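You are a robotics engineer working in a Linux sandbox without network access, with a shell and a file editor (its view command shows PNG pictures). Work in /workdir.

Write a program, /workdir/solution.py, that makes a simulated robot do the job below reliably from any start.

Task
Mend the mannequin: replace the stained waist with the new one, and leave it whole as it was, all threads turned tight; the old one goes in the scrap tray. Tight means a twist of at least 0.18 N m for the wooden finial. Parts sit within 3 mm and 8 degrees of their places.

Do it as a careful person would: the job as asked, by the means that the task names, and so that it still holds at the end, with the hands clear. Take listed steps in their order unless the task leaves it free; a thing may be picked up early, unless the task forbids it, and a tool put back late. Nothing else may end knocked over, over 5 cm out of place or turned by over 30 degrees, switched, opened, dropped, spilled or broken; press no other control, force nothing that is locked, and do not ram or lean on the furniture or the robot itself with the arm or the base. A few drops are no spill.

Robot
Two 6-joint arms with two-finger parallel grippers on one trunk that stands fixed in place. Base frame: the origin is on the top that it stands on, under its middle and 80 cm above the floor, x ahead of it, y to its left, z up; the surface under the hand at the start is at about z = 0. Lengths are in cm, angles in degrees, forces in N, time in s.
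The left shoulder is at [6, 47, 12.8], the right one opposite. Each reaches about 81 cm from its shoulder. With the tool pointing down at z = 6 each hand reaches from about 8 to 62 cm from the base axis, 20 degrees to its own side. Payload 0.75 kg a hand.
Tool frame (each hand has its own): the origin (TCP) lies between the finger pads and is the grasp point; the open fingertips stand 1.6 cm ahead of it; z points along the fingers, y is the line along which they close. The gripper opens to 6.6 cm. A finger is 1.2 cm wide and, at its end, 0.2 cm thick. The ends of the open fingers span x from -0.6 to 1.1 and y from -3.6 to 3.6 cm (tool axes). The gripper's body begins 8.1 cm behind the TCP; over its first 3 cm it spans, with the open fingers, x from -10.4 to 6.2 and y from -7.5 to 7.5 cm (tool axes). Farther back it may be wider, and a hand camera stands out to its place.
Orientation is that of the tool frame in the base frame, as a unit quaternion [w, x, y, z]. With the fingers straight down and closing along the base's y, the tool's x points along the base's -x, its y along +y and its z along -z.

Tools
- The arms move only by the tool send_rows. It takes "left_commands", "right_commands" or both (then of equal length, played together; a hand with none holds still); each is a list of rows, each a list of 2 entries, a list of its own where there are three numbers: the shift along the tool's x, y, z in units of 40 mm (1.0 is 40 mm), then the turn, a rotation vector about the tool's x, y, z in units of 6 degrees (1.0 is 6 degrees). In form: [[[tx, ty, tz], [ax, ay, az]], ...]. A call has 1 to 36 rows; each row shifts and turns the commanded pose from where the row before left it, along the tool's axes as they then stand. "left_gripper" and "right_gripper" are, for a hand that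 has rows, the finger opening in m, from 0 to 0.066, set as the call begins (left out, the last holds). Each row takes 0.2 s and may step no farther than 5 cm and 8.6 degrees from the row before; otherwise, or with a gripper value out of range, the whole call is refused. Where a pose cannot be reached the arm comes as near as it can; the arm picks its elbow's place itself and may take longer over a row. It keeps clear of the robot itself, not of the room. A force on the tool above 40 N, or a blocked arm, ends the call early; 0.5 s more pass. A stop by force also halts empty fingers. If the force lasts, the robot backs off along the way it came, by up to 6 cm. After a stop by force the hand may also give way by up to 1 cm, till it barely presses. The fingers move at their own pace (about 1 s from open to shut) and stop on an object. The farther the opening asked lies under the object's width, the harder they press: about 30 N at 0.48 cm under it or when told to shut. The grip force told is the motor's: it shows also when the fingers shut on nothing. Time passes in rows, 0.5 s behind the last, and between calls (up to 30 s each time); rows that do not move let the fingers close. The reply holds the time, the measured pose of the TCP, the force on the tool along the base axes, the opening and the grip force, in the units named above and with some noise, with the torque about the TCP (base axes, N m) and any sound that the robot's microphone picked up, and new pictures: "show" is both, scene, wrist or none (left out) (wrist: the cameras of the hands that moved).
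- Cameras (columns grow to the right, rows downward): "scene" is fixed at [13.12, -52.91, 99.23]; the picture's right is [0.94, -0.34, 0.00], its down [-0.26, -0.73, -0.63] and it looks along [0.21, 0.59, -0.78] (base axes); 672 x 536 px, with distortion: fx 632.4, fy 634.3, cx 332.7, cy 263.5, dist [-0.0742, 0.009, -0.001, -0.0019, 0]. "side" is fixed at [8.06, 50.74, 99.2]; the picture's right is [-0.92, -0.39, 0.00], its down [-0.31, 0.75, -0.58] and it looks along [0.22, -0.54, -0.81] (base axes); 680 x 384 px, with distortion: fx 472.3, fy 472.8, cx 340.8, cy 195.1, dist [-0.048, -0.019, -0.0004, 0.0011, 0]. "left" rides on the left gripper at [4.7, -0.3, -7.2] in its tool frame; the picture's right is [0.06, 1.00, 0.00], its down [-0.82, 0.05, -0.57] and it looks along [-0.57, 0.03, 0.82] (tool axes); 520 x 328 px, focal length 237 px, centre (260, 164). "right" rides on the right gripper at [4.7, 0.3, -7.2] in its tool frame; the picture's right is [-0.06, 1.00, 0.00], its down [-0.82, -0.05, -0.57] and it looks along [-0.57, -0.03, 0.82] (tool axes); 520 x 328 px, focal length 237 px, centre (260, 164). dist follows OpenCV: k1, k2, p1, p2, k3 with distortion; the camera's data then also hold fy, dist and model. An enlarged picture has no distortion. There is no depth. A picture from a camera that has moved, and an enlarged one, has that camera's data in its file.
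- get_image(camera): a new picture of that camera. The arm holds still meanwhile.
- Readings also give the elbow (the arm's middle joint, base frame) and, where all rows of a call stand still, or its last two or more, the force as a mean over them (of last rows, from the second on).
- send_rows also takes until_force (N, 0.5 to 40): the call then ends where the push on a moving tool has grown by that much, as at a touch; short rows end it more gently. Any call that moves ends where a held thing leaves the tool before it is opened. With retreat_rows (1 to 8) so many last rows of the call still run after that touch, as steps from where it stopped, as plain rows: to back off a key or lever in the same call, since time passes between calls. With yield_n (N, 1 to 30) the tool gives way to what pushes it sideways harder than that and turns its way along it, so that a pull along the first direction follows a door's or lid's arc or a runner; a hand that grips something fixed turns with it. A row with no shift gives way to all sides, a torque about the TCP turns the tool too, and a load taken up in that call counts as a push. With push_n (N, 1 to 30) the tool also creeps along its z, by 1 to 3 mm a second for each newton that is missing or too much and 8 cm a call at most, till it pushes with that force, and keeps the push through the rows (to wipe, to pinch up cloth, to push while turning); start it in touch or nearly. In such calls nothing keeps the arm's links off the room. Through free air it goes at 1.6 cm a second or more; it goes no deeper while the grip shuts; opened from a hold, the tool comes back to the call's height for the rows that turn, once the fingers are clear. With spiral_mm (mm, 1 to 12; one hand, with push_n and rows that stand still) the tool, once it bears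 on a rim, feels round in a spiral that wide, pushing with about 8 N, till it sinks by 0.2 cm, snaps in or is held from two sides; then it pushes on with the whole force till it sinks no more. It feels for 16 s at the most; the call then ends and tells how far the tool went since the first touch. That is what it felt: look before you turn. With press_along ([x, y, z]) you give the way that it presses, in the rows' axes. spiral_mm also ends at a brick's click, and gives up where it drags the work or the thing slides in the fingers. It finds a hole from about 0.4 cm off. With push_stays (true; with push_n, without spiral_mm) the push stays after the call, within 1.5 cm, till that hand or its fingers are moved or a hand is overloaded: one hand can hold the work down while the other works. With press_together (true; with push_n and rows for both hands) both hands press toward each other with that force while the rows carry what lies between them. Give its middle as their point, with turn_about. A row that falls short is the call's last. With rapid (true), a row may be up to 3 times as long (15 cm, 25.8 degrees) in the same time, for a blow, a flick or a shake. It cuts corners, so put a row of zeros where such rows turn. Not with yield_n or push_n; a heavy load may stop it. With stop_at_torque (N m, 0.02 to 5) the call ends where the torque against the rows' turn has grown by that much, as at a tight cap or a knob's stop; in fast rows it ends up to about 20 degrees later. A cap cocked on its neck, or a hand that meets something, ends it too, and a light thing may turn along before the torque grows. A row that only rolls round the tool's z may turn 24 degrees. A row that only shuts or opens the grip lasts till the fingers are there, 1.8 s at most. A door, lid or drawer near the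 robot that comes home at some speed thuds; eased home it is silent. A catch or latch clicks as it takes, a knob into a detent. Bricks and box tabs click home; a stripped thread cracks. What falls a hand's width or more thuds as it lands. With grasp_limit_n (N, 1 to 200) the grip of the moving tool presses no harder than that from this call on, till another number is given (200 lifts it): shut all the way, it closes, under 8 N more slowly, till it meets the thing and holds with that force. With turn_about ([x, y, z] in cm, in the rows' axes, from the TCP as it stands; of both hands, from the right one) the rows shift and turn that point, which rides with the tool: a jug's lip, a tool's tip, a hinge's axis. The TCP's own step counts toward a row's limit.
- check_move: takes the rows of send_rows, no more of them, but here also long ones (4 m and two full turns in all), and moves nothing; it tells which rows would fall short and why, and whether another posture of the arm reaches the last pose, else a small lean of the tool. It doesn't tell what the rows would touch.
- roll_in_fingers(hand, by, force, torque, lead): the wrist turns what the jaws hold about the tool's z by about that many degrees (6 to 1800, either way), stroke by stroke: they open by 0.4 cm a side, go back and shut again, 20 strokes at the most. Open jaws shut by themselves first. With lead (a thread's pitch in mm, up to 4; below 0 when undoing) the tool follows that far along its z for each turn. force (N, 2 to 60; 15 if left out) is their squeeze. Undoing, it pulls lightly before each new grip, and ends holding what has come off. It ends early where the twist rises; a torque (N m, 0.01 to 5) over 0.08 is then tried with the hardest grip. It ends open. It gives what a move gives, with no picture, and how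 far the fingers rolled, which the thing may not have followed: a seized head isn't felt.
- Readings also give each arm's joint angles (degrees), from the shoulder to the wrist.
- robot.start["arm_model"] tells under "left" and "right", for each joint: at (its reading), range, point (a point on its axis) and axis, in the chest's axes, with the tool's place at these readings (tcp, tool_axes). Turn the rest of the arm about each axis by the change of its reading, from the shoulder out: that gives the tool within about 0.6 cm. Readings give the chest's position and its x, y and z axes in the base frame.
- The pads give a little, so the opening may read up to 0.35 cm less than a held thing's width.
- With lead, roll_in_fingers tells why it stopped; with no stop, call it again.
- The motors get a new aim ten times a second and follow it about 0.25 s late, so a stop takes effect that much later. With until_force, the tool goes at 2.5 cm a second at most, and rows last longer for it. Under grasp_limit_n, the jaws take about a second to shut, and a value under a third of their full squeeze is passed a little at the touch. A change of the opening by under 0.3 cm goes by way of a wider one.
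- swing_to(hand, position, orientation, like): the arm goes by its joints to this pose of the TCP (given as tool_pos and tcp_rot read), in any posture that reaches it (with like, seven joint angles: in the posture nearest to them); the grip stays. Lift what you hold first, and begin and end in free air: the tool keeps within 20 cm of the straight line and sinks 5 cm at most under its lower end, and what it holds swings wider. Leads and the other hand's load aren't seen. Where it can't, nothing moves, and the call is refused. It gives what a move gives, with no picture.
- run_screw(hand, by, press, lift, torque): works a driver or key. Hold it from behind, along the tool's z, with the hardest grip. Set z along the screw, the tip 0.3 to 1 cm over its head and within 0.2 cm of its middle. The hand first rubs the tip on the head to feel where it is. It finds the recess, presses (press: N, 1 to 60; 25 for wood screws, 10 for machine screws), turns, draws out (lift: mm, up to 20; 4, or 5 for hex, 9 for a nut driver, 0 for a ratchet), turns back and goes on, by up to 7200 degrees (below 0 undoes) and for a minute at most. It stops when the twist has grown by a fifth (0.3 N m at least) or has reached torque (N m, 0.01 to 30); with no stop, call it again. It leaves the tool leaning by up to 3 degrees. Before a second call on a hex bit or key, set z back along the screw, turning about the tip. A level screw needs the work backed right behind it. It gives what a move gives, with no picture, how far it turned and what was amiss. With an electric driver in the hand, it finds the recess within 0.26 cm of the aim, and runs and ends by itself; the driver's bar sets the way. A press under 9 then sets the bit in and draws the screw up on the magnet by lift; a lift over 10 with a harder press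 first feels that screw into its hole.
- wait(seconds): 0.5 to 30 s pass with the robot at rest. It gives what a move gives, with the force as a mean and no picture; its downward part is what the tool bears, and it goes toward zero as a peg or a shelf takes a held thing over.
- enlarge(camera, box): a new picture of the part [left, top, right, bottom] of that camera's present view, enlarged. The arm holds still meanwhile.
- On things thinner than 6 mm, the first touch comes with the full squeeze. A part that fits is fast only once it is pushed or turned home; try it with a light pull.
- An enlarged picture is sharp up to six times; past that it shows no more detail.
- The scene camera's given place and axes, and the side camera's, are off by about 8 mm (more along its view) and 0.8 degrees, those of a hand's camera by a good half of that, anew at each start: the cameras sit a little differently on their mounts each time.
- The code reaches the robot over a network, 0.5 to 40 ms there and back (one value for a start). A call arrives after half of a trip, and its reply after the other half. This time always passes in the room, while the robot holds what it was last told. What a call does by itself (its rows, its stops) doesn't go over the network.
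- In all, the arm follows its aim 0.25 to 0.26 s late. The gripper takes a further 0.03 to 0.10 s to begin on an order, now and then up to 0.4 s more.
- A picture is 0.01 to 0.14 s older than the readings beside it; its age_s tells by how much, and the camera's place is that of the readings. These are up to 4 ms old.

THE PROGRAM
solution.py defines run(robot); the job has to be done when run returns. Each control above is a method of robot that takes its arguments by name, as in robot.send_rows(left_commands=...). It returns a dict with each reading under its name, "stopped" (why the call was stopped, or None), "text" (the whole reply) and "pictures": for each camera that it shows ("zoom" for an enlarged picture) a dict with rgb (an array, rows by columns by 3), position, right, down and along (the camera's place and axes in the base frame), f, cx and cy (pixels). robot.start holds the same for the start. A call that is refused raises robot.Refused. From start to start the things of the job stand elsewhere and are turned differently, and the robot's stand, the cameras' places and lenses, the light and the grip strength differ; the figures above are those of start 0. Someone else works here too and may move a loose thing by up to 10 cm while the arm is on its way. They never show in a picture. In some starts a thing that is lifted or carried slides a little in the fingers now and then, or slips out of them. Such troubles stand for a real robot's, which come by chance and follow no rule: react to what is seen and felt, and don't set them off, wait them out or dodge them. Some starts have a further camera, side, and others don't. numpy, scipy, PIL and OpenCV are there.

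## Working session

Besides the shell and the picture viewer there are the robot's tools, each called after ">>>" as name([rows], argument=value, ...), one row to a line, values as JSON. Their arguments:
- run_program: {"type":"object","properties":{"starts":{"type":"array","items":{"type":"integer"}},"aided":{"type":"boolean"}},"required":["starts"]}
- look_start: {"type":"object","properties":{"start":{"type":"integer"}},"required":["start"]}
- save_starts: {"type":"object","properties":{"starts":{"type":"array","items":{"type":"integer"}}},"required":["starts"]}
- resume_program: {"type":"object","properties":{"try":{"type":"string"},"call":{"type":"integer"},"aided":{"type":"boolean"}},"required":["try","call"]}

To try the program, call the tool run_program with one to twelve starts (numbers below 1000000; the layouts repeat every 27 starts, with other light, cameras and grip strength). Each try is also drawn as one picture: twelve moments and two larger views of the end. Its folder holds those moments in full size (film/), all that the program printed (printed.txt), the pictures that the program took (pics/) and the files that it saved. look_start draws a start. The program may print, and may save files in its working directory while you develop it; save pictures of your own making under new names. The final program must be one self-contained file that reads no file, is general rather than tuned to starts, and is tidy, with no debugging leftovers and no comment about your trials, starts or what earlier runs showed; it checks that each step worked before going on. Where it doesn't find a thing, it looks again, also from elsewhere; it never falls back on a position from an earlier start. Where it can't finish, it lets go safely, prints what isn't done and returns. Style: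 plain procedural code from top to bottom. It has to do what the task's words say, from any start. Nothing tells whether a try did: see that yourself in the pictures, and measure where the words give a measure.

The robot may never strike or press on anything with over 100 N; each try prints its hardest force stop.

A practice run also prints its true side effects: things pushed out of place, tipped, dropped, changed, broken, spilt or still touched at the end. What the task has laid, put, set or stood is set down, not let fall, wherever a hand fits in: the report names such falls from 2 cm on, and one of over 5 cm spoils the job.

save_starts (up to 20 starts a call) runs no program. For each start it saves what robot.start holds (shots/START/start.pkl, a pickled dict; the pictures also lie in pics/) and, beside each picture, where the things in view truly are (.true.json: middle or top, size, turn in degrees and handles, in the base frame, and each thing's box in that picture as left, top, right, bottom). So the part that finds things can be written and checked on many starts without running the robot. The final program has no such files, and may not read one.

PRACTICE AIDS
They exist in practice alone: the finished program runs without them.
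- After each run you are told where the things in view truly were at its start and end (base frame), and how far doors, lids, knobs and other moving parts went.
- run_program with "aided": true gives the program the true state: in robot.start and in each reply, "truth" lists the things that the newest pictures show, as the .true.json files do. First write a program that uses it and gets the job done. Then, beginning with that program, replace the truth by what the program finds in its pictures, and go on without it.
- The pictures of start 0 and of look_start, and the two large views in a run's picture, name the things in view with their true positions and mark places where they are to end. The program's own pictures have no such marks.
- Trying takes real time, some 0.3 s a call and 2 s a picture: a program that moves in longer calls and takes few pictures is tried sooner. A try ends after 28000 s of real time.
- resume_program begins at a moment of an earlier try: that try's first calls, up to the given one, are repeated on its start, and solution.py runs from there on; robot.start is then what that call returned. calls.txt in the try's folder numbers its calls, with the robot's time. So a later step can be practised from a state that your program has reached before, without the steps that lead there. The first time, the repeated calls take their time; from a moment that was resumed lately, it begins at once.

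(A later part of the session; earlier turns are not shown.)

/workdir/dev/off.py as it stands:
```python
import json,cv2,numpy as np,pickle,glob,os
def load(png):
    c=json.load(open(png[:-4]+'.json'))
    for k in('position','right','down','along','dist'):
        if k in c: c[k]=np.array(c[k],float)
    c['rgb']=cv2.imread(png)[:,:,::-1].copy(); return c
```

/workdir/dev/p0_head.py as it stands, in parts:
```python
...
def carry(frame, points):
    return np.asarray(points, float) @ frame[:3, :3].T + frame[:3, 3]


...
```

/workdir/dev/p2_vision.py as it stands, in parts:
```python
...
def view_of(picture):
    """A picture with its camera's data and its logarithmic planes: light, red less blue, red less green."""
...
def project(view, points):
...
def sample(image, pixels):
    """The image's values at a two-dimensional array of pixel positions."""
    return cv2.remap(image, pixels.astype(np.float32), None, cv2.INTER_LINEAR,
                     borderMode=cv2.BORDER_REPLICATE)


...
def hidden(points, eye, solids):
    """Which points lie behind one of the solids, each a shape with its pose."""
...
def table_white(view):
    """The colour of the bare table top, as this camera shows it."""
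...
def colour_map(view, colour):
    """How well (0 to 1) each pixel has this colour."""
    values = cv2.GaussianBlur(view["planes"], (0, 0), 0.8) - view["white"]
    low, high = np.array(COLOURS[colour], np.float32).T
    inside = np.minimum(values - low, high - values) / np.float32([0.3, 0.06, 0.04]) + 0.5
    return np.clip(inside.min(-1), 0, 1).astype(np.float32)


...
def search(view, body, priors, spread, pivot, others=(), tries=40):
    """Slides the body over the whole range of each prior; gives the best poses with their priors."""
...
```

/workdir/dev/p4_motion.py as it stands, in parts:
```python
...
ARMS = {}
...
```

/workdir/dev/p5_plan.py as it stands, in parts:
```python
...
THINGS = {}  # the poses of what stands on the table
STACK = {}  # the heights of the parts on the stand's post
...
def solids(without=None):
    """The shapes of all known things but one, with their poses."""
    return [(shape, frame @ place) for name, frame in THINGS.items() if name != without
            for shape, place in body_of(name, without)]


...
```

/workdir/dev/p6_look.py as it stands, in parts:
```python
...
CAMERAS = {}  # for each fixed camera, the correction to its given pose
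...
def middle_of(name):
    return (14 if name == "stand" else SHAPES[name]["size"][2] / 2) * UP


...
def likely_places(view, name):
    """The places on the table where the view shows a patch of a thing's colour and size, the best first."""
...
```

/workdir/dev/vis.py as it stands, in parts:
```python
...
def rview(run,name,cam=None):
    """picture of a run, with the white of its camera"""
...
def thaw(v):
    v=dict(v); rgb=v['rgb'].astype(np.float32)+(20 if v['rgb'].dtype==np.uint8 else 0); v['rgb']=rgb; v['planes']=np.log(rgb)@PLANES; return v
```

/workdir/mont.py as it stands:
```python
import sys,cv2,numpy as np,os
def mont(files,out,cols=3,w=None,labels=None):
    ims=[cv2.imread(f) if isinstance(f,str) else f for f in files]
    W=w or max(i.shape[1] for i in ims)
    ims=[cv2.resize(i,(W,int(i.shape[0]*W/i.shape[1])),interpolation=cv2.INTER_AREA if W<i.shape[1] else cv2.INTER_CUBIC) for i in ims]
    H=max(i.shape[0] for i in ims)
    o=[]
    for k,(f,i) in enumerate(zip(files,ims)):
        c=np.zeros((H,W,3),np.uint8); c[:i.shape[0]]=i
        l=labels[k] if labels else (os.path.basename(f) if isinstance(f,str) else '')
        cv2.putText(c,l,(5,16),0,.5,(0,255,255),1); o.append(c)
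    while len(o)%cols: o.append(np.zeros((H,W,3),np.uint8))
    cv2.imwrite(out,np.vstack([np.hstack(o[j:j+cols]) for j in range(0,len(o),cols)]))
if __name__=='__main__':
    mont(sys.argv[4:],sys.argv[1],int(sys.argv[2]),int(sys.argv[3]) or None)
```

```bash
cd /workdir && awk '/DROPPED/{f=1} f' runs/023_start134/log.txt | grep -v glide | cut -c1-240 | head -60; cat dev/c2.py; cat dev/vis.py; cat dev/g1.py
```

```text
[139 t346] DROPPED finial [27.21  8.24 28.53]
[140 t346]    #33 look_in_hand left finial 0.00 [0. 0. 0.] [0. 0. 0.] 0.0s finial [32.6, 12.9, 1.7] y165.0 t0
[140 t346]    #34 look_in_hand left finial 0.00 [0. 0. 0.] [0. 0. 0.] 0.0s finial [32.6, 12.9, 1.7] y165.0 t0
[140 t346] SETBACK the finial is not in the hand ['take_off', 'unscrew', 'take_up', 'look_in_hand']
[146 t356]    #35 spot scene stand 0.71 [0.44 0.09 0.02] [ 0.   0.  -2.1] 2.1s stand [23.9, 3.7, 13.0] y-92.0 t0
[146 t356] faced_by_tape stand -> -92
[146 t356] find stand -> (array([25.45,  5.11,  0.  ]), -92, 'stand [23.9, 3.7, 13.0] y-92.0 t0')
[148 t365]    #36 look_at_stand left stand 0.55 [ 0.17 -0.29  0.22] [ 0.1  0.3 -0.1] 0.7s stand [23.9, 3.7, 13.0] y-92.0 t0
[150 t371]    #37 look_at_stand left stand 0.59 [-0.22  0.37 -0.3 ] [ 0.9 -0.5 -0.3] 0.8s stand [23.9, 3.7, 13.0] y-92.0 t0
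[150 t371] acquaint left -> [ 1.44  0.39 -0.32 -3.82 -0.28  2.27  1.22  1.73  0.06]
[153 t381]    #38 look_at_stand right stand 0.62 [0.14 0.13 0.08] [-0.2 -0.3  0.3] 0.9s stand [23.9, 3.7, 13.0] y-92.0 t0
[155 t386]    #39 look_at_stand right stand 0.66 [-0.24 -0.19 -0.21] [ 0.1  0.3 -0.6] 1.0s stand [23.9, 3.7, 13.0] y-92.0 t0
[155 t386] acquaint right -> [ 0.13 -0.69  0.6   0.14  0.9   0.43  2.3   1.47  0.06]
[161 t396]    #40 find_on_post scene finial 0.25 [ 0.   -0.02 -0.  ] [-0.1  0.1  0. ] 0.2s finial [32.6, 12.9, 1.7] y165.0 t0
[163 t396]    #41 find_on_post side finial 0.21 [ 0.01 -0.   -0.02] [-0.1  0.1  0. ] 0.2s finial [32.6, 12.9, 1.7] y165.0 t0
[163 t396] find_on_post finial -> False
[171 t418] SETBACK a pose is out of reach ['take_stock', 'find', 'travel']
[176 t423]    #42 spot scene stand 0.71 [0.44 0.09 0.02] [ 0.   0.  -2.1] 2.7s stand [23.9, 3.7, 13.0] y-92.0 t0
[176 t423] faced_by_tape stand -> -92
[176 t423] find stand -> (array([25.45,  5.11,  0.  ]), -92, 'stand [23.9, 3.7, 13.0] y-92.0 t0')
[178 t432]    #43 look_at_stand left stand 0.56 [ 0.13 -0.24  0.07] [0.  0.8 0.4] 0.8s stand [23.9, 3.7, 13.0] y-92.0 t0
[180 t438]    #44 look_at_stand left stand 0.59 [-0.16  0.37 -0.24] [ 0.7 -0.6 -0.3] 0.9s stand [23.9, 3.7, 13.0] y-92.0 t0
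[180 t438] acquaint left -> [ 1.34  0.37 -0.37 -3.77 -0.24  2.36  1.27  1.76  0.01]
[183 t448]    #45 look_at_stand right stand 0.63 [0.1  0.14 0.14] [ 0.  -0.4  0.4] 0.8s stand [23.9, 3.7, 13.0] y-92.0 t0
[185 t453]    #46 look_at_stand right stand 0.65 [-0.13 -0.2  -0.24] [-0.   0.  -0.6] 0.8s stand [23.9, 3.7, 13.0] y-92.0 t0
[185 t453] acquaint right -> [ 0.33 -0.85  0.93  0.07  0.8   0.73  2.42  1.55  0.11]
[191 t463]    #47 find_on_post scene finial 0.24 [-0.   -0.02  0.  ] [-0.1  0.   0. ] 0.2s finial [32.6, 12.9, 1.7] y165.0 t0
[193 t463]    #48 find_on_post side finial 0.21 [ 0.   -0.   -0.01] [-0.1  0.1  0. ] 0.2s finial [32.6, 12.9, 1.7] y165.0 t0
[193 t463] find_on_post finial -> False
[201 t485] SETBACK a pose is out of reach ['take_stock', 'find', 'travel']
[206 t490]    #49 spot scene stand 0.71 [0.44 0.09 0.02] [ 0.   0.  -2.1] 2.9s stand [23.9, 3.7, 13.0] y-92.0 t0
[206 t490] faced_by_tape stand -> -92
[206 t490] find stand -> (array([25.45,  5.11,  0.  ]), -92, 'stand [23.9, 3.7, 13.0] y-92.0 t0')
[208 t500]    #50 look_at_stand left stand 0.57 [ 0.16 -0.22  0.06] [0.  0.6 0.3] 0.7s stand [23.9, 3.7, 13.0] y-92.0 t0
[210 t506]    #51 look_at_stand left stand 0.59 [-0.2   0.29 -0.19] [ 0.7 -0.7 -0.5] 0.9s stand [23.9, 3.7, 13.0] y-92.0 t0
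[210 t506] acquaint left -> [ 1.22  0.54 -0.48 -3.79 -0.29  2.26  1.31  1.88  0.04]
[213 t516]    #52 look_at_stand right stand 0.63 [0.04 0.26 0.07] [-0.2 -0.3  0.1] 0.9s stand [23.9, 3.7, 13.0] y-92.0 t0
[215 t521]    #53 look_at_stand right stand 0.66 [-0.09 -0.32 -0.2 ] [-0.1  0.1 -0.4] 1.0s stand [23.9, 3.7, 13.0] y-92.0 t0
[215 t521] acquaint right -> [ 0.29 -0.84  0.89  0.1   0.79  0.61  2.39  1.54  0.1 ]
[221 t531]    #54 find_on_post scene finial 0.25 [ 0.01 -0.02 -0.  ] [-0.   0.1  0. ] 0.3s finial [32.6, 12.9, 1.7] y165.0 t0
[223 t531]    #55 find_on_post side finial 0.21 [ 0.   -0.   -0.02] [-0.1  0.1  0. ] 0.2s finial [32.6, 12.9, 1.7] y165.0 t0
[223 t531] find_on_post finial -> False
[231 t553] SETBACK a pose is out of reach ['take_stock', 'find', 'travel']
[236 t558]    #56 spot scene stand 0.71 [0.44 0.09 0.03] [ 0.   0.  -2.1] 2.4s stand [23.9, 3.7, 13.0] y-92.0 t0
[236 t558] faced_by_tape stand -> -92
[236 t558] find stand -> (array([25.45,  5.11,  0.  ]), -92, 'stand [23.9, 3.7, 13.0] y-92.0 t0')
[238 t567]    #57 look_at_stand left stand 0.56 [ 0.14 -0.21  0.06] [-0.1  0.8  0.2] 0.9s stand [23.9, 3.7, 13.0] y-92.0 t0
[240 t573]    #58 look_at_stand left stand 0.59 [-0.2   0.38 -0.24] [ 0.8 -0.5 -0.5] 0.9s stand [23.9, 3.7, 13.0] y-92.0 t0
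[240 t573] acquaint left -> [ 1.28  0.59 -0.59 -3.72 -0.22  2.25  1.27  1.86  0.01]
[243 t582]    #59 look_at_stand right stand 0.63 [0.04 0.21 0.11] [-0.3 -0.4  0.1] 0.7s stand [23.9, 3.7, 13.0] y-92.0 t0
[245 t588]    #60 look_at_stand right stand 0.66 [-0.13 -0.28 -0.25] [-0.   0.2 -0.5] 0.8s stand [23.9, 3.7, 13.0] y-92.0 t0
[245 t588] acquaint right -> [ 0.32 -0.95  1.06  0.17  0.66  0.57  2.45  1.56  0.12]
[251 t598]    #61 find_on_post scene finial 0.26 [-0.13  0.    0.62] [ 0.  -0.1  0. ] 0.2s finial [32.6, 12.9, 1.7] y165.0 t0
[253 t598]    #62 find_on_post side finial 0.21 [ 0.   -0.   -0.02] [-0.1  0.1 -0. ] 0.2s finial [32.6, 12.9, 1.7] y165.0 t0
[253 t598] find_on_post finial -> False
[261 t620] SETBACK a pose is out of reach ['take_stock', 'find', 'travel']
[266 t624]    #63 spot scene stand 0.71 [0.44 0.09 0.02] [ 0.   0.  -2.1] 2.1s stand [23.9, 3.7, 13.0] y-92.0 t0
[266 t624] faced_by_tape stand -> -92
[266 t624] find stand -> (array([25.45,  5.11,  0.  ]), -92, 'stand [23.9, 3.7, 13.0] y-92.0 t0')
[268 t634]    #64 look_at_stand left stand 0.56 [ 0.14 -0.21  0.07] [0.  0.8 0.1] 0.8s stand [23.9, 3.7, 13.0] y-92.0 t0
exec(open('/workdir/dev/vis.py').read())
ims=[];lab=[]
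for a in sys.argv[1:]:
    r,k=a.split(':'); e=pickle.load(open(f'runs/{r}/log.pkl','rb'))['log'][int(k)]; v=thaw(e['view'])
    ims.append(draw(v,e['body'],e['seen'],e['others'],k=640/v['size'][0])); lab.append('%s %s %.2f'%(a,e['tag'],e['score']))
mont(ims,'v/a.png',2,640,lab)
import os
_d=os.path.dirname('/workdir/dev/vis.py')
for _f in ('p0_head','p1_shapes','p2_vision','p3_kin','p4_motion','p5_plan','p6_look'): exec(compile(open(f'{_d}/{_f}.py').read(),_f,'exec'))
import sys; sys.path.insert(0,_d); sys.path.insert(0,_d+'/..')
from off import load
from mont import mont
import pickle,json,glob
np.set_printoptions(precision=2, suppress=True, linewidth=170)
def draw(view,body,frame,others=(),im=None,k=1):
    if im is None: im=cv2.resize((view['rgb'][:,:,::-1]-20).astype(np.uint8),None,fx=k,fy=k,interpolation=cv2.INTER_CUBIC)
    p,d,kd,_=body_lines(view,body,frame,others)
    for u,c in zip(project(view,carry(frame,p)),kd):
        cv2.circle(im,tuple(np.round(((u+.5)*k-.5)*16).astype(int)),14,[(0,255,0),(255,255,0),(255,0,255),(0,0,255)][c],-1,cv2.LINE_AA,4)
    return im
def whole(names=("base","hip","waist","bust","shoulder","neck","finial")): return [(SHAPES[n],pose([0,0,FOOT[n]])) for n in names]
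def q2R(q): return Rotation.from_quat([q[1],q[2],q[3],q[0]]).as_matrix()
def shot(i):
    s=pickle.load(open(f'{_d}/../shots/{i}/start.pkl','rb')); T={}
    for c in ['scene','side','left','right']:
        for t in json.load(open(f'{_d}/../shots/{i}/pics/000_{c}.true.json'))['things']:
            if 'centre' in t: T.setdefault(t['name'],t)
    return s,T
def whole(names=("base","hip","stained","bust","shoulder","neck","finial")): return [(SHAPES[n],pose([0,0,FOOT[n]])) for n in names]
def rview(run,name,cam=None):
    """picture of a run, with the white of its camera"""
    v=view_of(load(f'{_d}/../runs/{run}/pics/{name}.png'))
    if cam is None:
        cam=name.split('_')[1]
        if cam=='zoom':
            cs={c:load(f'{_d}/../runs/{run}/pics/000_{c}.png') for c in('scene','side') if os.path.exists(f'{_d}/../runs/{run}/pics/000_{c}.png')}
            m=[c for c in cs if np.linalg.norm(cs[c]['position']-v['frame'][:3,3])<.1]
            cam=m[0] if m else 'right'
    v['white']=table_white(view_of(load(f'{_d}/../runs/{run}/pics/000_{cam}.png'))); v['cam']=cam
    return v

def thaw(v):
    v=dict(v); rgb=v['rgb'].astype(np.float32)+(20 if v['rgb'].dtype==np.uint8 else 0); v['rgb']=rgb; v['planes']=np.log(rgb)@PLANES; return v
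__name__='m'; exec(open('/workdir/dev/mock.py').read())
import collections
g=np.random.default_rng(int(sys.argv[1])); C=collections.defaultdict(list)
for it in range(int(sys.argv[2])):
  for name,tilt in (('finial',90),('neck',94),('neck',180),('shoulder',108),('shoulder',-108),('shoulder',180),('bust',94),('bust',-94),('bust',180),('new waist',94),('new waist',180)):
    s,T=shot(int(g.integers(27))); THINGS.clear(); STACK.clear(); STACK.update(hip=4.8)
    for h in SIDE: ARMS[h]={'joints':joints_for(h,tool_pose([47,57*SIDE[h],14],14*SIDE[h],0)),'error':np.zeros(9),'held':None,'barred':[],'opening':5}
    for n,tn in(('stand','mannequin stand'),('tray','scrap tray')):
        c=T[tn]['centre']; THINGS[n]=upright(c[0],c[1],0,T[tn]['yaw'])
    while 1:
        p=np.array([g.uniform(15,52),g.uniform(-30,30),0])
        if distances(p[None]+UP*.5,obstacles())[0]>SHAPES[name]['size'][0]+1 and np.abs(carry(inverse(THINGS['tray']),p)[:2]/[8,7]).max()>1: break
    THINGS[name]=upright(*p,g.uniform(0,360))@tipped(name,tilt)
    bare=(distances(TABLE+.5*UP,obstacles(name))>1)&(TABLE[:,1]>-33)&(distances(TABLE+.5*UP,(inverse(THINGS['tray'])[None],np.array([[7.5,6,2]])))>0)
    bare=cv2.distanceTransform(np.pad(bare.reshape(TABLE_GRID),1).astype(np.uint8),cv2.DIST_L2,5)[1:-1,1:-1].ravel()
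    t=time.time()
    try:
        (hand,_,grip),goal=plan_righting(name,bare); F=THINGS[name]; move(None,name,[],bare)
        C[name,tilt].append('%s%d>%d/%d'%(hand[0],round(180-tilt_of(F@grip)),round(180-tilt_of(goal@grip)),round(tilt_of(goal)))+('[%.0fs]'%(time.time()-t) if time.time()-t>4 else ''))
    except Setback as e: C[name,tilt].append('FAIL(%s @%d,%d up%d)'%(str(e)[9:20],*p[:2],heading(THINGS[name][:3,2]) if name in THINGS else 0))
for k in C: print(k,*C[k])
```

```bash
cd /workdir && ls runs/023_start134/pics | sed -n 1,200p | tr '\n' ' ' | cut -c1-2500; echo; sed -n 150,175p runs/023_start134/calls.txt | cut -c1-150; sed -n 136,165p runs/023_start132/log.txt | cut -c1-220
```

```text
000_left.json 000_left.png 000_right.json 000_right.png 000_scene.json 000_scene.png 000_side.json 000_side.png 003_left.json 003_left.png 007_right.json 007_right.png 011_scene.json 011_scene.png 012_zoom.json 012_zoom.png 013_scene.json 013_scene.png 014_zoom.json 014_zoom.png 015_side.json 015_side.png 016_zoom.json 016_zoom.png 019_left.json 019_left.png 022_left.json 022_left.png 026_right.json 026_right.png 029_right.json 029_right.png 033_scene.json 033_scene.png 034_side.json 034_side.png 035_scene.json 035_scene.png 036_zoom.json 036_zoom.png 037_scene.json 037_scene.png 038_zoom.json 038_zoom.png 041_left.json 041_left.png 044_left.json 044_left.png 048_left.json 048_left.png 078_left.json 078_left.png 101_left.json 101_left.png 122_left.json 122_left.png 143_left.json 143_left.png 147_left.json 147_left.png 160_left.json 160_left.png 164_left.json 164_left.png 168_left.json 168_left.png 174_left.json 174_left.png 179_scene.json 179_scene.png 180_zoom.json 180_zoom.png 182_left.json 182_left.png 184_left.json 184_left.png 188_right.json 188_right.png 190_right.json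 190_right.png 193_scene.json 193_scene.png 194_side.json 194_side.png 195_scene.json 195_scene.png 196_zoom.json 196_zoom.png 197_side.json 197_side.png 198_zoom.json 198_zoom.png 199_scene.json 199_scene.png 200_side.json 200_side.png 202_left.json 202_left.png 205_right.json 205_right.png 211_scene.json 211_scene.png 212_zoom.json 212_zoom.png 214_left.json 214_left.png 216_left.json 216_left.png 220_right.json 220_right.png 222_right.json 222_right.png 225_scene.json 225_scene.png 226_side.json 226_side.png 227_scene.json 227_scene.png 228_zoom.json 228_zoom.png 229_side.json 229_side.png 230_zoom.json 230_zoom.png 231_scene.json 231_scene.png 232_side.json 232_side.png 234_left.json 234_left.png 237_right.json 237_right.png 243_scene.json 243_scene.png 244_zoom.json 244_zoom.png 246_left.json 246_left.png 248_left.json 248_left.png 251_right.json 251_right.png 254_right.json 254_right.png 257_scene.json 257_scene.png 258_side.json 258_side.png 259_scene.json 259_scene.png 260_zoom.json 260_zoom.png 261_side.json 261_side.png 262_zoom.json 262_zoom.png 263_scene.json 263_scene.png 264_side.json 264_side.png 266_left.json 266_left.png 269_right.json 269_right.png 274_scene.json 274_scene.png 275_zoom.json 275_zoom.png 277_left.json 277_left.png 279_left.json 279_left.png 282_right.json 282_right.png 285_right.json 285_right.png 288_scene.json 288_scene.png 289_side.json 289_side.png 

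150 370.9 s get_image
151 375.8 s send_rows
152 380.6 s send_rows
153 380.6 s get_image
154 385.8 s send_rows
155 385.8 s get_image
156 394.6 s send_rows
157 395.5 s send_rows
158 395.5 s get_image
159 395.6 s get_image
160 395.7 s get_image
161 395.7 s enlarge
162 396.0 s get_image
163 396.0 s enlarge
164 396.2 s get_image
165 396.4 s get_image
166 401.6 s send_rows
167 401.6 s get_image
168 406.8 s send_rows
169 412.2 s send_rows
170 412.2 s get_image
171 417.6 s send_rows
172 421.1 s wait
173 421.9 s send_rows
174 422.6 s send_rows
175 422.6 s get_image
[143 t362]       glide lift z30.5 [-0.04  0.07  0.02] 0.2 F [ -6.5 -10.4  -6.7] g 2.73
[144 t362]    #37 look_in_hand right finial 0.86 [ 0.01 -0.01 -0.03] [-0.2 -1.5  0.1] 0.2s finial [31.9, -4.1, 30.2] y97.0 t1
[145 t364]       glide take_up z30.5 [ 0.07 -0.01  0.05] 0.1 F [-3.2 -8.3 -4.4] g 2.73
[146 t366]    >> heard: thud
[146 t366] SETBACK the arm was stopped: out of reach ['take_off', 'unscrew', 'take_up', 'glide', 'glide', 'expect_free']
[146 t366]       glide take_up z33.7 [ 0.73  1.15 -3.76] 0.0 F [2.5 6.1 3.3] g 6.59
[153 t383]    #38 look_in_hand right finial 0.27 [-0.16  0.02 -0.1 ] [ 0.   0.7 -0. ] 0.2s finial [17.6, 13.7, 1.3] y-72.0 t111
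[153 t383]    #39 look_in_hand right finial 0.32 [-0.72 -0.   -0.82] [ 0.2  1.7 -0.1] 0.4s finial [17.6, 13.7, 1.3] y-72.0 t111
[153 t383] SETBACK the finial is not in the hand ['free_hands', 'put_aside', 'put_down', 'look_in_hand']
[160 t402]    #40 look_in_hand right finial 0.27 [-0.07  0.   -0.18] [ 0.1  1.2 -0. ] 0.2s finial [17.6, 13.7, 1.3] y-72.0 t111
[160 t402]    #41 look_in_hand right finial 0.34 [-0.46 -0.08 -0.93] [-0.7  2.1  0.3] 0.4s finial [17.6, 13.7, 1.3] y-72.0 t111
[160 t402] SETBACK the finial is not in the hand ['free_hands', 'put_aside', 'put_down', 'look_in_hand']
[167 t422]    #42 look_in_hand right finial 0.28 [-0.01 -0.06 -0.08] [-0.4 -0.   0.2] 0.2s finial [17.6, 13.7, 1.3] y-72.0 t111
[167 t422]    #43 look_in_hand right finial 0.33 [-0.89  0.06 -0.76] [-0.1 -2.2  0.1] 0.4s finial [17.6, 13.7, 1.3] y-72.0 t111
[167 t422] SETBACK the finial is not in the hand ['free_hands', 'put_aside', 'put_down', 'look_in_hand']
[174 t442]    #44 look_in_hand right finial 0.28 [-0.25 -0.04 -0.37] [-0.3  0.5  0.1] 0.2s finial [17.6, 13.7, 1.3] y-72.0 t111
[174 t442]    #45 look_in_hand right finial 0.35 [-0.68 -0.15 -1.01] [-0.1  3.6  0. ] 0.4s finial [17.6, 13.7, 1.3] y-72.0 t111
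[174 t442] SETBACK the finial is not in the hand ['free_hands', 'put_aside', 'put_down', 'look_in_hand']
[181 t462]    #46 look_in_hand right finial 0.27 [ 0.01 -0.03 -0.12] [-0.5 -0.8  0.2] 0.2s finial [17.6, 13.7, 1.3] y-72.0 t111
[181 t462]    #47 look_in_hand right finial 0.34 [-0.71 -0.   -0.79] [-0.2  0.4  0.1] 0.3s finial [17.6, 13.7, 1.3] y-72.0 t111
[181 t462] SETBACK the finial is not in the hand ['free_hands', 'put_aside', 'put_down', 'look_in_hand']
[188 t481]    #48 look_in_hand right finial 0.27 [-0.41 -0.04 -0.51] [-0.3  1.7  0.1] 0.2s finial [17.6, 13.7, 1.3] y-72.0 t111
[188 t481]    #49 look_in_hand right finial 0.32 [-0.66  0.01 -0.75] [-0.3  1.4  0.1] 0.4s finial [17.6, 13.7, 1.3] y-72.0 t111
[188 t481] SETBACK the finial is not in the hand ['let_go', 'free_hands', 'put_aside', 'put_down', 'look_in_hand']
[195 t501]    #50 look_in_hand right finial 0.25 [-0.03 -0.04 -0.04] [ 0.  -0.2  0. ] 0.2s finial [17.6, 13.7, 1.3] y-72.0 t111
[195 t501]    #51 look_in_hand right finial 0.36 [-0.87  0.07 -0.64] [-0.3  0.8  0.1] 0.4s finial [17.6, 13.7, 1.3] y-72.0 t111
[195 t501] SETBACK the finial is not in the hand ['let_go', 'free_hands', 'put_aside', 'put_down', 'look_in_hand']
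[196 t503]       glide lower z8.6 [ 0.09 -0.06 -0.13] 0.5 F [1.  1.1 2.6] g 6.59
[197 t504]       glide lower z8.1 [ 0.01 -0.01 -0.01] 0.1 F [-0.1  0.4  3.9] g 6.59
[198 t506]       glide lower z7.6 [-0.03 -0.    0.01] 0.1 F [0.  1.6 4.1] g 6.59
```

```bash
cd /workdir && cat > dev/h1.py <<'E'
exec(open('/workdir/dev/vis.py').read())
ims=[cv2.imread('runs/023_start134/pics/%s.png'%n) for n in('199_scene','200_side','202_left','205_right')]
mont(ims,'v/a.png',2,680,['scene','side','left','right'])
E
python3 dev/h1.py
```

```text
(no output)
```

View /workdir/v/a.png

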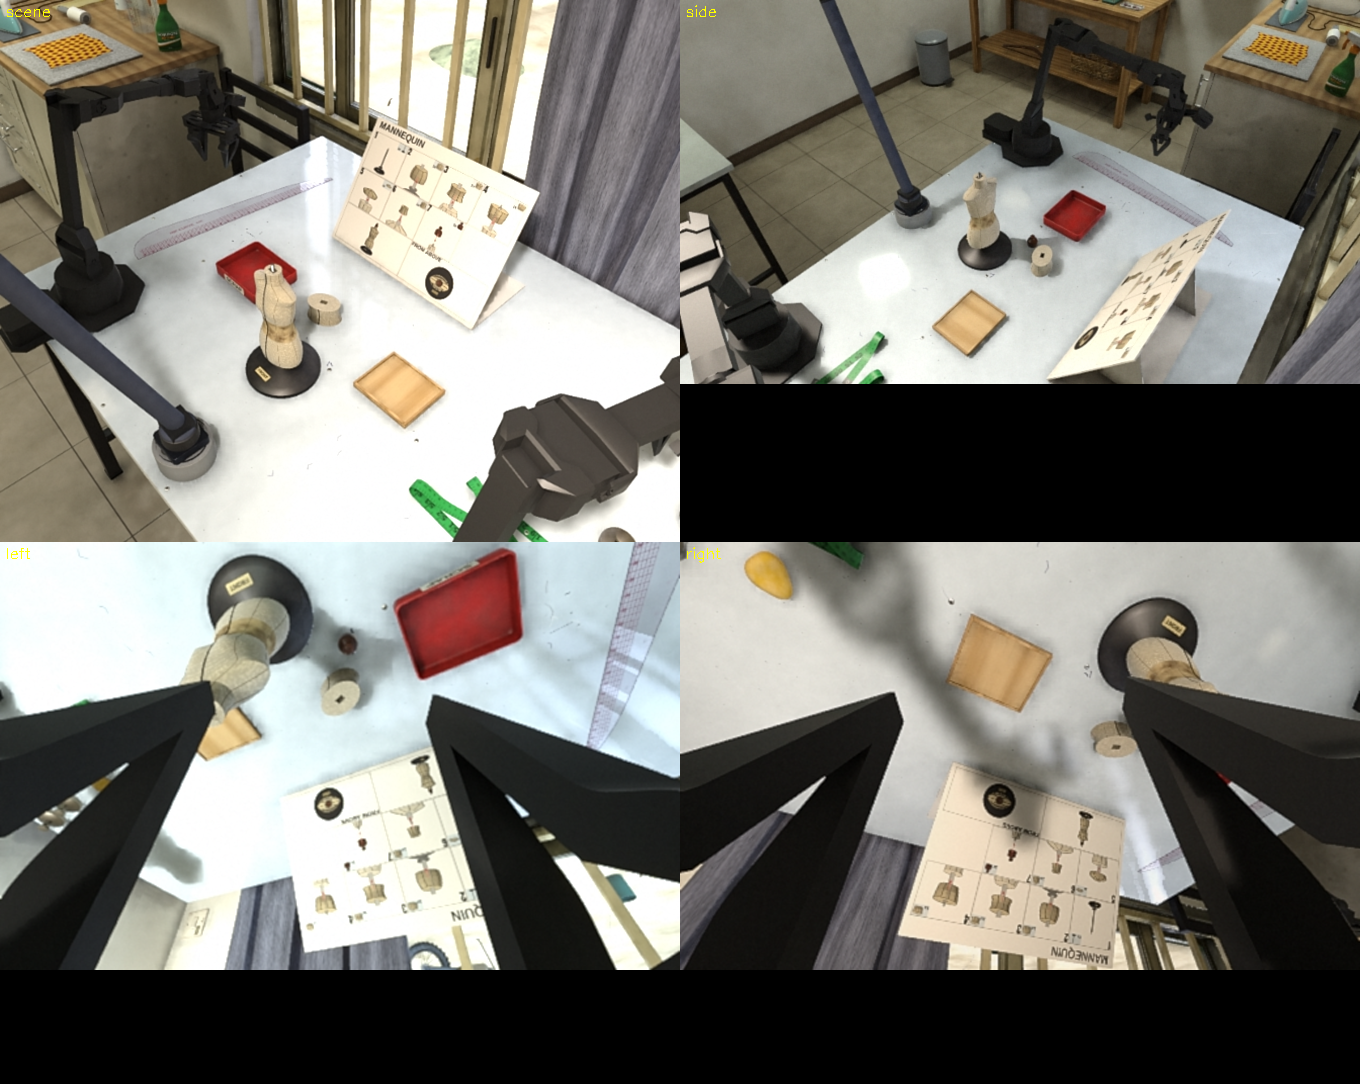

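```bash
cd /workdir && cat > dev/h1.py <<'E'
exec(open('/workdir/dev/vis.py').read())
S=pickle.load(open('runs/023_start134/sb171.pkl','rb')); THINGS.update(S['things']); STACK.update(S['stack']); CAMERAS.update(S['cameras']); ARMS.update(S['arms'])
for n,px in(('200_side',(352,241)),('202_left',(347*520/680,(643-542)*520/680))):
    v=rview('023_start134',n); u,w=map(int,px)
    val=cv2.GaussianBlur(v['planes'],(0,0),.8)-v['white']
    print(n,v['white']); 
    for c in range(3): print(val[w-4:w+5,u-4:u+5,c])
    print(colour_map(v,'wood')[w-4:w+5,u-4:u+5])
E
python3 dev/h1.py; ls shots | wc -l
```

```text
200_side [ 5.45 -0.   -0.02]
[[-0.34 -0.7  -1.07 -1.31 -1.39 -1.33 -1.08 -0.72 -0.4 ]
 [-0.65 -1.09 -1.38 -1.47 -1.44 -1.35 -1.25 -1.05 -0.71]
 [-0.94 -1.25 -1.39 -1.45 -1.43 -1.35 -1.33 -1.28 -1.  ]
 [-1.1  -1.22 -1.29 -1.4  -1.45 -1.42 -1.41 -1.4  -1.19]
 [-1.23 -1.23 -1.28 -1.42 -1.5  -1.5  -1.48 -1.44 -1.24]
 [-1.37 -1.4  -1.43 -1.52 -1.56 -1.56 -1.52 -1.44 -1.22]
 [-1.46 -1.6  -1.63 -1.65 -1.64 -1.6  -1.55 -1.43 -1.18]
 [-1.42 -1.66 -1.73 -1.72 -1.69 -1.63 -1.54 -1.4  -1.14]
 [-1.29 -1.58 -1.71 -1.73 -1.7  -1.63 -1.51 -1.33 -1.06]]
[[0.03 0.1  0.23 0.38 0.47 0.44 0.31 0.16 0.06]
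 [0.07 0.18 0.33 0.45 0.5  0.47 0.4  0.29 0.15]
 [0.12 0.23 0.34 0.44 0.49 0.48 0.47 0.41 0.26]
 [0.16 0.24 0.32 0.42 0.5  0.54 0.55 0.5  0.35]
 [0.2  0.26 0.33 0.43 0.53 0.59 0.59 0.53 0.37]
 [0.22 0.3  0.36 0.44 0.52 0.57 0.57 0.49 0.33]
 [0.23 0.33 0.39 0.44 0.48 0.51 0.5  0.42 0.28]
 [0.19 0.29 0.35 0.38 0.41 0.43 0.41 0.34 0.23]
 [0.13 0.21 0.27 0.29 0.32 0.34 0.33 0.28 0.21]]
[[0.03 0.07 0.16 0.26 0.32 0.3  0.22 0.13 0.06]
 [0.05 0.12 0.21 0.29 0.32 0.31 0.27 0.2  0.12]
 [0.07 0.14 0.21 0.27 0.31 0.32 0.32 0.28 0.19]
 [0.1  0.15 0.2  0.26 0.32 0.34 0.35 0.33 0.24]
 [0.12 0.16 0.21 0.28 0.33 0.36 0.36 0.33 0.25]
 [0.14 0.19 0.24 0.29 0.33 0.34 0.34 0.31 0.22]
 [0.15 0.21 0.26 0.29 0.31 0.31 0.3  0.26 0.18]
 [0.13 0.19 0.23 0.25 0.27 0.27 0.25 0.22 0.15]
 [0.09 0.13 0.17 0.19 0.21 0.22 0.2  0.17 0.13]]
[[0.   0.   0.   0.21 1.   1.   0.   0.   0.  ]
 [0.   0.   0.   1.   1.   1.   0.52 0.   0.  ]
 [0.   0.   0.   0.87 1.   1.   1.   0.7  0.  ]
 [0.   0.   0.   0.62 1.   1.   1.   1.   0.  ]
 [0.   0.   0.   0.92 1.   1.   1.   1.   0.  ]
 [0.   0.   0.   1.   1.   1.   1.   1.   0.  ]
 [0.   0.   0.3  1.   1.   1.   1.   0.62 0.  ]
 [0.   0.   0.   0.23 0.75 0.77 0.35 0.   0.  ]
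 [0.   0.   0.   0.   0.   0.   0.   0.   0.  ]]
202_left [ 5.41 -0.09 -0.08]
[[-1.12 -1.23 -1.28 -1.31 -1.34 -1.36 -1.37 -1.34 -1.21]
 [-1.21 -1.22 -1.22 -1.26 -1.31 -1.36 -1.39 -1.38 -1.32]
 [-1.26 -1.16 -1.13 -1.2  -1.29 -1.36 -1.4  -1.38 -1.33]
 [-1.31 -1.15 -1.07 -1.14 -1.27 -1.36 -1.39 -1.36 -1.32]
 [-1.39 -1.21 -1.09 -1.12 -1.22 -1.31 -1.33 -1.31 -1.28]
 [-1.46 -1.32 -1.17 -1.13 -1.16 -1.2  -1.22 -1.22 -1.21]
 [-1.5  -1.38 -1.21 -1.12 -1.1  -1.13 -1.15 -1.16 -1.15]
 [-1.47 -1.37 -1.19 -1.08 -1.07 -1.12 -1.14 -1.13 -1.12]
 [-1.4  -1.33 -1.19 -1.09 -1.09 -1.14 -1.16 -1.13 -1.09]]
[[0.27 0.33 0.37 0.4  0.43 0.44 0.42 0.38 0.31]
 [0.33 0.36 0.38 0.42 0.45 0.48 0.47 0.43 0.36]
 [0.37 0.36 0.37 0.41 0.46 0.49 0.49 0.44 0.37]
 [0.39 0.36 0.35 0.4  0.47 0.51 0.51 0.45 0.37]
 [0.42 0.38 0.36 0.41 0.48 0.53 0.52 0.46 0.38]
 [0.45 0.42 0.4  0.43 0.48 0.52 0.52 0.47 0.39]
 [0.46 0.45 0.43 0.44 0.47 0.5  0.5  0.46 0.39]
 [0.45 0.46 0.43 0.42 0.44 0.47 0.48 0.46 0.39]
 [0.41 0.44 0.42 0.41 0.42 0.45 0.46 0.44 0.38]]
[[0.17 0.21 0.23 0.25 0.27 0.28 0.27 0.24 0.19]
 [0.21 0.23 0.24 0.26 0.28 0.3  0.3  0.28 0.25]
 [0.23 0.22 0.23 0.25 0.29 0.32 0.32 0.3  0.27]
 [0.24 0.23 0.22 0.25 0.3  0.33 0.33 0.3  0.27]
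 [0.26 0.25 0.24 0.26 0.31 0.34 0.34 0.31 0.27]
 [0.28 0.28 0.27 0.28 0.31 0.34 0.34 0.32 0.28]
 [0.29 0.29 0.28 0.28 0.3  0.33 0.34 0.33 0.29]
 [0.28 0.29 0.28 0.27 0.29 0.31 0.33 0.33 0.3 ]
 [0.26 0.28 0.28 0.27 0.28 0.3  0.32 0.32 0.29]]
[[0.   0.   0.   0.19 0.67 0.89 0.69 0.   0.  ]
 [0.   0.   0.   0.48 1.   1.   1.   1.   0.  ]
 [0.   0.   0.   0.29 1.   1.   1.   1.   0.04]
 [0.05 0.   0.   0.22 1.   1.   1.   1.   0.05]
 [0.6  0.19 0.   0.54 1.   1.   1.   1.   0.11]
 [1.   0.87 0.57 0.95 1.   1.   1.   1.   0.3 ]
 [1.   1.   0.98 1.   1.   1.   1.   1.   0.38]
 [0.88 1.   0.89 0.75 1.   1.   1.   1.   0.38]
 [0.49 1.   0.86 0.64 0.89 1.   1.   1.   0.16]]
29
```

```bash
cd /workdir && cat runs/023_start134/pics/199_scene.json | head -c 600; echo; ls runs; ls runs/019_start124/*.pkl; grep STEP runs/019_start124/log.txt; du -sh runs; df -h /workdir | tail -1
```

```text
{"position": [-17.93, -57.46, 89.61], "right": [0.7368, -0.6761, 0.0], "down": [-0.4377, -0.477, -0.7621], "along": [0.5153, 0.5616, -0.6474], "f": 597.8, "cx": 332.7, "cy": 263.5, "fy": 599.7, "dist": [-0.0742, 0.009, -0.001, -0.0019, 0], "model": "radial", "age_s": 0.023}
003_start1
004_start1
005_start0
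006_start1
007_start1
008_start0
009_start1
010_start1
010_start22
010_start9
011_start9
012_start0
012_start5
013_start0
013_start1
013_start11
013_start5
014_start10
014_start12
014_start6
014_start7
014_start8
014_start9
015_start12
015_start13
015_start7
015_start8
016_start12
017_start100
017_start101
017_start102
017_start103
017_start104
017_start105
017_start106
017_start107
017_start108
017_start109
017_start110
017_start111
018_start107
018_start108
018_start109
018_start112
018_start113
018_start114
018_start115
018_start116
018_start117
018_start118
018_start119
018_start120
019_start113
019_start115
019_start119
019_start121
019_start122
019_start123
019_start124
019_start125
019_start126
019_start127
019_start128
019_start129
020_start122
021_start122
022_start122
023_start125
023_start130
023_start131
023_start132
023_start133
023_start134
runs/019_start124/log.pkl
runs/019_start124/sb32.pkl
runs/019_start124/sb422.pkl
runs/019_start124/st0.pkl
runs/019_start124/st183.pkl
runs/019_start124/st216.pkl
runs/019_start124/st249.pkl
runs/019_start124/st283.pkl
runs/019_start124/st326.pkl
runs/019_start124/st500.pkl
runs/019_start124/st556.pkl
runs/019_start124/st58.pkl
runs/019_start124/st609.pkl
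runs/019_start124/st654.pkl
runs/019_start124/st804.pkl
[0 t0] STEP survey table
[58 t126] STEP take_off finial
[183 t435] STEP take_off neck
[216 t486] STEP take_off shoulder
[249 t540] STEP take_off bust
[283 t593] STEP scrap stained waist
[326 t662] STEP put_on new waist
[500 t937] STEP put_on bust
[556 t1016] STEP put_on shoulder
[609 t1087] STEP put_on neck
[654 t1151] STEP put_on finial
[804 t1545] STEP scrap stained waist
5.9G	runs
/dev/vda        252G  7.5G   74G  10% /
```

```bash
cd /workdir && cat > dev/h2.py <<'E'
exec(open('/workdir/dev/vis.py').read())
import re
CASES=[]
for d in sorted(glob.glob('runs/01[789]_start*')):
    if not os.path.exists(d+'/log.txt'): continue
    m=re.search(r'\[(\d+) t\d+\] STEP put_on new waist',open(d+'/log.txt').read())
    if not m or not os.path.exists(f'{d}/st{m[1]}.pkl'): continue
    calls=[l.split() for l in open(d+'/calls.txt') if l.strip() and l.split()[0].isdigit()]
    im=[int(c[0]) for c in calls if c[-1] in('get_image','enlarge')]
    pics=sorted(p for p in glob.glob(d+'/pics/*.png') if not p.split('/')[-1].startswith('000'))
    pics.sort(key=lambda p:int(p.split('/')[-1].split('_')[0]))
    assert len(im)==len(pics),(d,len(im),len(pics))
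    after=[p for c,p in zip(im,pics) if c>int(m[1])][:2]
    S=pickle.load(open(f'{d}/st{m[1]}.pkl','rb'))
    for p in after:
        cam=p[:-4].split('_')[-1]
        if cam in S['cameras']:
            v=view_of(load(p)); v['frame']=S['cameras'][cam]@v['frame']; v['white']=table_white(v)
            CASES.append((d[5:],cam,{k:(x if k!='rgb' else (x-20).astype(np.uint8)) for k,x in v.items() if k!='planes'},S['things'],S['stack']))
pickle.dump(CASES,open('v/cases.pkl','wb')); print(len(CASES))
E
python3 dev/h2.py
cat > dev/h3.py <<'E'
exec(open('/workdir/dev/vis.py').read())
exec(sys.argv[1] if len(sys.argv)>1 else '')
C=pickle.load(open('v/cases.pkl','rb')); R={}
for run,cam,v,things,stack in C:
    v=thaw(v); THINGS.clear(); THINGS.update(things); STACK.clear(); STACK.update(stack)
    for name in('finial','neck','shoulder','bust','new waist'):
        if name not in THINGS: continue
        F=THINGS[name]; mid=carry(F,middle_of(name))
        if hidden(mid[None],v['frame'][:3,3],solids(name))[0]: R.setdefault(name,[]).append('h'); continue
        P=likely_places(v,name); k=[i for i,p in enumerate(P) if np.linalg.norm(p[:2]-F[:2,3])<2.5]
        R.setdefault(name,[]).append(str(k[0]) if k else 'X')
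        if name=='finial':
            val=sample(cv2.GaussianBlur(v['planes'],(0,0),.8)-v['white'],project(v,mid[None,None]))[0,0]
            if not k or val[1]<.5: print(run,cam,val,k,len(P))
for n in R: print(n,''.join(R[n]))
E
python3 dev/h3.py
```

```text
56
017_start100 side [-0.74  0.36  0.23] [] 1
017_start103 side [-0.7   0.31  0.22] [] 1
017_start105 side [-1.26  0.5   0.31] [] 2
017_start106 side [-0.63  0.43  0.27] [0] 2
017_start111 scene [-0.28  0.27  0.2 ] [] 1
017_start111 side [-0.46  0.31  0.22] [0] 1
018_start107 scene [-1.17  0.24  0.19] [] 4
018_start107 side [-1.33  0.42  0.29] [] 0
018_start108 side [-1.43  0.42  0.26] [] 4
018_start109 scene [-0.49  0.37  0.24] [0] 1
018_start109 side [-0.23  0.18  0.13] [] 2
018_start112 side [-1.42  0.55  0.35] [] 0
018_start113 side [-1.36  0.58  0.37] [] 0
018_start115 side [-1.37  0.54  0.35] [] 1
018_start116 side [-1.13  0.5   0.32] [0] 1
018_start117 side [-0.58  0.36  0.24] [] 1
018_start118 scene [-0.75  0.39  0.26] [0] 1
018_start120 side [-1.33  0.6   0.38] [] 1
019_start113 side [-1.45  0.56  0.34] [] 1
019_start115 side [-0.96  0.57  0.36] [] 2
019_start121 side [-1.01  0.43  0.28] [] 0
019_start123 scene [-0.19  0.16  0.12] [] 0
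019_start123 side [-0.51  0.34  0.22] [] 0
019_start126 side [-1.15  0.32  0.25] [] 1
019_start127 scene [-0.57  0.34  0.23] [0] 1
019_start128 side [-1.24  0.48  0.32] [] 1
019_start129 side [-1.32  0.47  0.34] [] 1
finial 0X0X0X00X0XX0X0X0X0X000X000X00000X0X0X000X00XX000X000X0X
neck 00000000000100000000000000000000000000000000000000000000
shoulder 00X000000000000000X0000000000000000000000000000000000000
bust 0X00000000000000000000X00000000000X000000000000000000000
new waist 000000000000X0000000000000000000000000000000000000000000
```

```bash
cd /workdir && for w in "(0.3,1.1),(0.19,0.66)" "(0.25,1.1),(0.16,0.66)" "(0.22,1.1),(0.13,0.66)"; do echo $w; python3 dev/h3.py "COLOURS['wood']=[(-2.4,0.3),$w]" | grep -E "^finial|\[\]"; done
```

```text
(0.3,1.1),(0.19,0.66)
017_start100 side [-0.74  0.36  0.23] [] 4
017_start103 scene [-0.93  0.56  0.39] [] 4
017_start103 side [-0.7   0.31  0.22] [] 4
017_start105 side [-1.26  0.5   0.31] [] 4
017_start106 scene [-0.83  0.7   0.41] [] 4
017_start106 side [-0.63  0.43  0.27] [] 4
017_start111 scene [-0.28  0.27  0.2 ] [] 4
017_start111 side [-0.46  0.31  0.22] [] 4
018_start107 scene [-1.17  0.24  0.19] [] 4
018_start107 side [-1.33  0.42  0.29] [] 4
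018_start108 side [-1.43  0.42  0.26] [] 4
018_start109 scene [-0.49  0.37  0.24] [] 4
018_start109 side [-0.23  0.18  0.13] [] 4
018_start112 scene [-1.36  0.62  0.4 ] [] 4
018_start112 side [-1.42  0.55  0.35] [] 4
018_start113 scene [-1.05  0.58  0.37] [] 4
018_start114 scene [-1.22  0.6   0.38] [] 4
018_start114 side [-0.84  0.76  0.45] [] 4
018_start115 scene [-1.07  0.71  0.44] [] 4
018_start115 side [-1.37  0.54  0.35] [] 4
018_start116 scene [-1.11  0.8   0.48] [] 4
018_start116 side [-1.13  0.5   0.32] [] 4
018_start117 scene [-0.83  0.62  0.39] [] 4
018_start117 side [-0.58  0.36  0.24] [] 4
018_start119 scene [-1.18  0.57  0.37] [] 4
018_start119 side [-1.22  0.6   0.39] [] 4
018_start120 scene [-1.12  0.56  0.37] [] 4
018_start120 side [-1.33  0.6   0.38] [] 4
019_start113 scene [-1.07  0.58  0.39] [] 4
019_start115 scene [-1.05  0.73  0.46] [] 4
019_start115 side [-0.96  0.57  0.36] [] 4
019_start119 scene [-1.18  0.61  0.4 ] [] 4
019_start119 side [-1.33  0.56  0.38] [] 4
019_start121 scene [-1.07  0.73  0.43] [] 4
019_start121 side [-1.01  0.43  0.28] [] 4
019_start122 side [-0.95  0.62  0.39] [] 4
019_start123 scene [-0.19  0.16  0.12] [] 4
019_start123 side [-0.51  0.34  0.22] [] 4
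019_start124 side [-0.98  0.79  0.47] [] 4
019_start126 scene [-1.35  0.58  0.37] [] 4
019_start126 side [-1.15  0.32  0.25] [] 4
019_start127 scene [-0.57  0.34  0.23] [] 4
019_start128 scene [-1.12  0.62  0.4 ] [] 4
019_start128 side [-1.24  0.48  0.32] [] 4
019_start129 scene [-1.06  0.67  0.41] [] 4
019_start129 side [-1.32  0.47  0.34] [] 4
finial 3XXX2XXXXXXX2XXXXXX3XXXXXXXX33XXXXX3XXXXXX3XXX3XXXX2XXXX
(0.25,1.1),(0.16,0.66)
017_start100 side [-0.74  0.36  0.23] [] 4
017_start103 scene [-0.93  0.56  0.39] [] 4
017_start103 side [-0.7   0.31  0.22] [] 4
017_start105 side [-1.26  0.5   0.31] [] 4
017_start106 scene [-0.83  0.7   0.41] [] 4
017_start106 side [-0.63  0.43  0.27] [] 4
017_start111 scene [-0.28  0.27  0.2 ] [] 4
017_start111 side [-0.46  0.31  0.22] [] 4
018_start107 scene [-1.17  0.24  0.19] [] 4
018_start107 side [-1.33  0.42  0.29] [] 4
018_start108 side [-1.43  0.42  0.26] [] 4
018_start109 scene [-0.49  0.37  0.24] [] 4
018_start109 side [-0.23  0.18  0.13] [] 4
018_start112 scene [-1.36  0.62  0.4 ] [] 4
018_start112 side [-1.42  0.55  0.35] [] 4
018_start113 scene [-1.05  0.58  0.37] [] 4
018_start113 side [-1.36  0.58  0.37] [] 4
018_start114 scene [-1.22  0.6   0.38] [] 4
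018_start114 side [-0.84  0.76  0.45] [] 4
018_start115 scene [-1.07  0.71  0.44] [] 4
018_start115 side [-1.37  0.54  0.35] [] 4
018_start116 scene [-1.11  0.8   0.48] [] 4
018_start116 side [-1.13  0.5   0.32] [] 4
018_start117 scene [-0.83  0.62  0.39] [] 4
018_start117 side [-0.58  0.36  0.24] [] 4
018_start119 scene [-1.18  0.57  0.37] [] 4
018_start119 side [-1.22  0.6   0.39] [] 4
018_start120 scene [-1.12  0.56  0.37] [] 4
018_start120 side [-1.33  0.6   0.38] [] 4
019_start113 scene [-1.07  0.58  0.39] [] 4
019_start113 side [-1.45  0.56  0.34] [] 4
019_start115 scene [-1.05  0.73  0.46] [] 4
019_start115 side [-0.96  0.57  0.36] [] 4
019_start119 scene [-1.18  0.61  0.4 ] [] 4
019_start119 side [-1.33  0.56  0.38] [] 4
019_start121 scene [-1.07  0.73  0.43] [] 4
019_start121 side [-1.01  0.43  0.28] [] 4
019_start122 scene [-1.43  0.55  0.37] [] 4
019_start122 side [-0.95  0.62  0.39] [] 4
019_start123 scene [-0.19  0.16  0.12] [] 4
019_start123 side [-0.51  0.34  0.22] [] 4
019_start124 scene [-1.28  0.58  0.38] [] 4
019_start124 side [-0.98  0.79  0.47] [] 4
019_start126 scene [-1.35  0.58  0.37] [] 4
019_start126 side [-1.15  0.32  0.25] [] 4
019_start127 scene [-0.57  0.34  0.23] [] 4
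019_start127 side [-0.87  0.53  0.35] [] 4
019_start128 scene [-1.12  0.62  0.4 ] [] 4
019_start128 side [-1.24  0.48  0.32] [] 4
019_start129 scene [-1.06  0.67  0.41] [] 4
019_start129 side [-1.32  0.47  0.34] [] 4
finial 3XXX2XXXXXXX1XXXXXXXXXXXXXXX33XXXXXXXXXXXXXXXXXXXXXXXXXX
(0.22,1.1),(0.13,0.66)
017_start100 scene [-0.89  0.75  0.46] [] 4
017_start100 side [-0.74  0.36  0.23] [] 4
017_start103 scene [-0.93  0.56  0.39] [] 4
017_start103 side [-0.7   0.31  0.22] [] 4
017_start105 side [-1.26  0.5   0.31] [] 4
017_start106 scene [-0.83  0.7   0.41] [] 4
017_start106 side [-0.63  0.43  0.27] [] 4
017_start111 scene [-0.28  0.27  0.2 ] [] 4
017_start111 side [-0.46  0.31  0.22] [] 4
018_start107 scene [-1.17  0.24  0.19] [] 4
018_start107 side [-1.33  0.42  0.29] [] 4
018_start108 side [-1.43  0.42  0.26] [] 4
018_start109 scene [-0.49  0.37  0.24] [] 4
018_start109 side [-0.23  0.18  0.13] [] 4
018_start112 scene [-1.36  0.62  0.4 ] [] 4
018_start112 side [-1.42  0.55  0.35] [] 4
018_start113 scene [-1.05  0.58  0.37] [] 4
018_start113 side [-1.36  0.58  0.37] [] 4
018_start114 scene [-1.22  0.6   0.38] [] 4
018_start114 side [-0.84  0.76  0.45] [] 4
018_start115 scene [-1.07  0.71  0.44] [] 4
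018_start115 side [-1.37  0.54  0.35] [] 4
018_start116 scene [-1.11  0.8   0.48] [] 4
018_start116 side [-1.13  0.5   0.32] [] 4
018_start117 scene [-0.83  0.62  0.39] [] 4
018_start117 side [-0.58  0.36  0.24] [] 4
018_start119 scene [-1.18  0.57  0.37] [] 4
018_start119 side [-1.22  0.6   0.39] [] 4
018_start120 scene [-1.12  0.56  0.37] [] 4
018_start120 side [-1.33  0.6   0.38] [] 4
019_start113 scene [-1.07  0.58  0.39] [] 4
019_start113 side [-1.45  0.56  0.34] [] 4
019_start115 scene [-1.05  0.73  0.46] [] 4
019_start115 side [-0.96  0.57  0.36] [] 4
019_start119 scene [-1.18  0.61  0.4 ] [] 4
019_start119 side [-1.33  0.56  0.38] [] 4
019_start121 scene [-1.07  0.73  0.43] [] 4
019_start121 side [-1.01  0.43  0.28] [] 4
019_start122 scene [-1.43  0.55  0.37] [] 4
019_start122 side [-0.95  0.62  0.39] [] 4
019_start123 scene [-0.19  0.16  0.12] [] 4
019_start123 side [-0.51  0.34  0.22] [] 4
019_start124 scene [-1.28  0.58  0.38] [] 4
019_start124 side [-0.98  0.79  0.47] [] 4
019_start126 scene [-1.35  0.58  0.37] [] 4
019_start126 side [-1.15  0.32  0.25] [] 4
019_start127 scene [-0.57  0.34  0.23] [] 4
019_start127 side [-0.87  0.53  0.35] [] 4
019_start128 scene [-1.12  0.62  0.4 ] [] 4
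019_start128 side [-1.24  0.48  0.32] [] 4
019_start129 scene [-1.06  0.67  0.41] [] 4
019_start129 side [-1.32  0.47  0.34] [] 4
finial XXXX2XXXXXXX1XXXXXXXXXXXXXXX33XXXXXXXXXXXXXXXXXXXXXXXXXX
```

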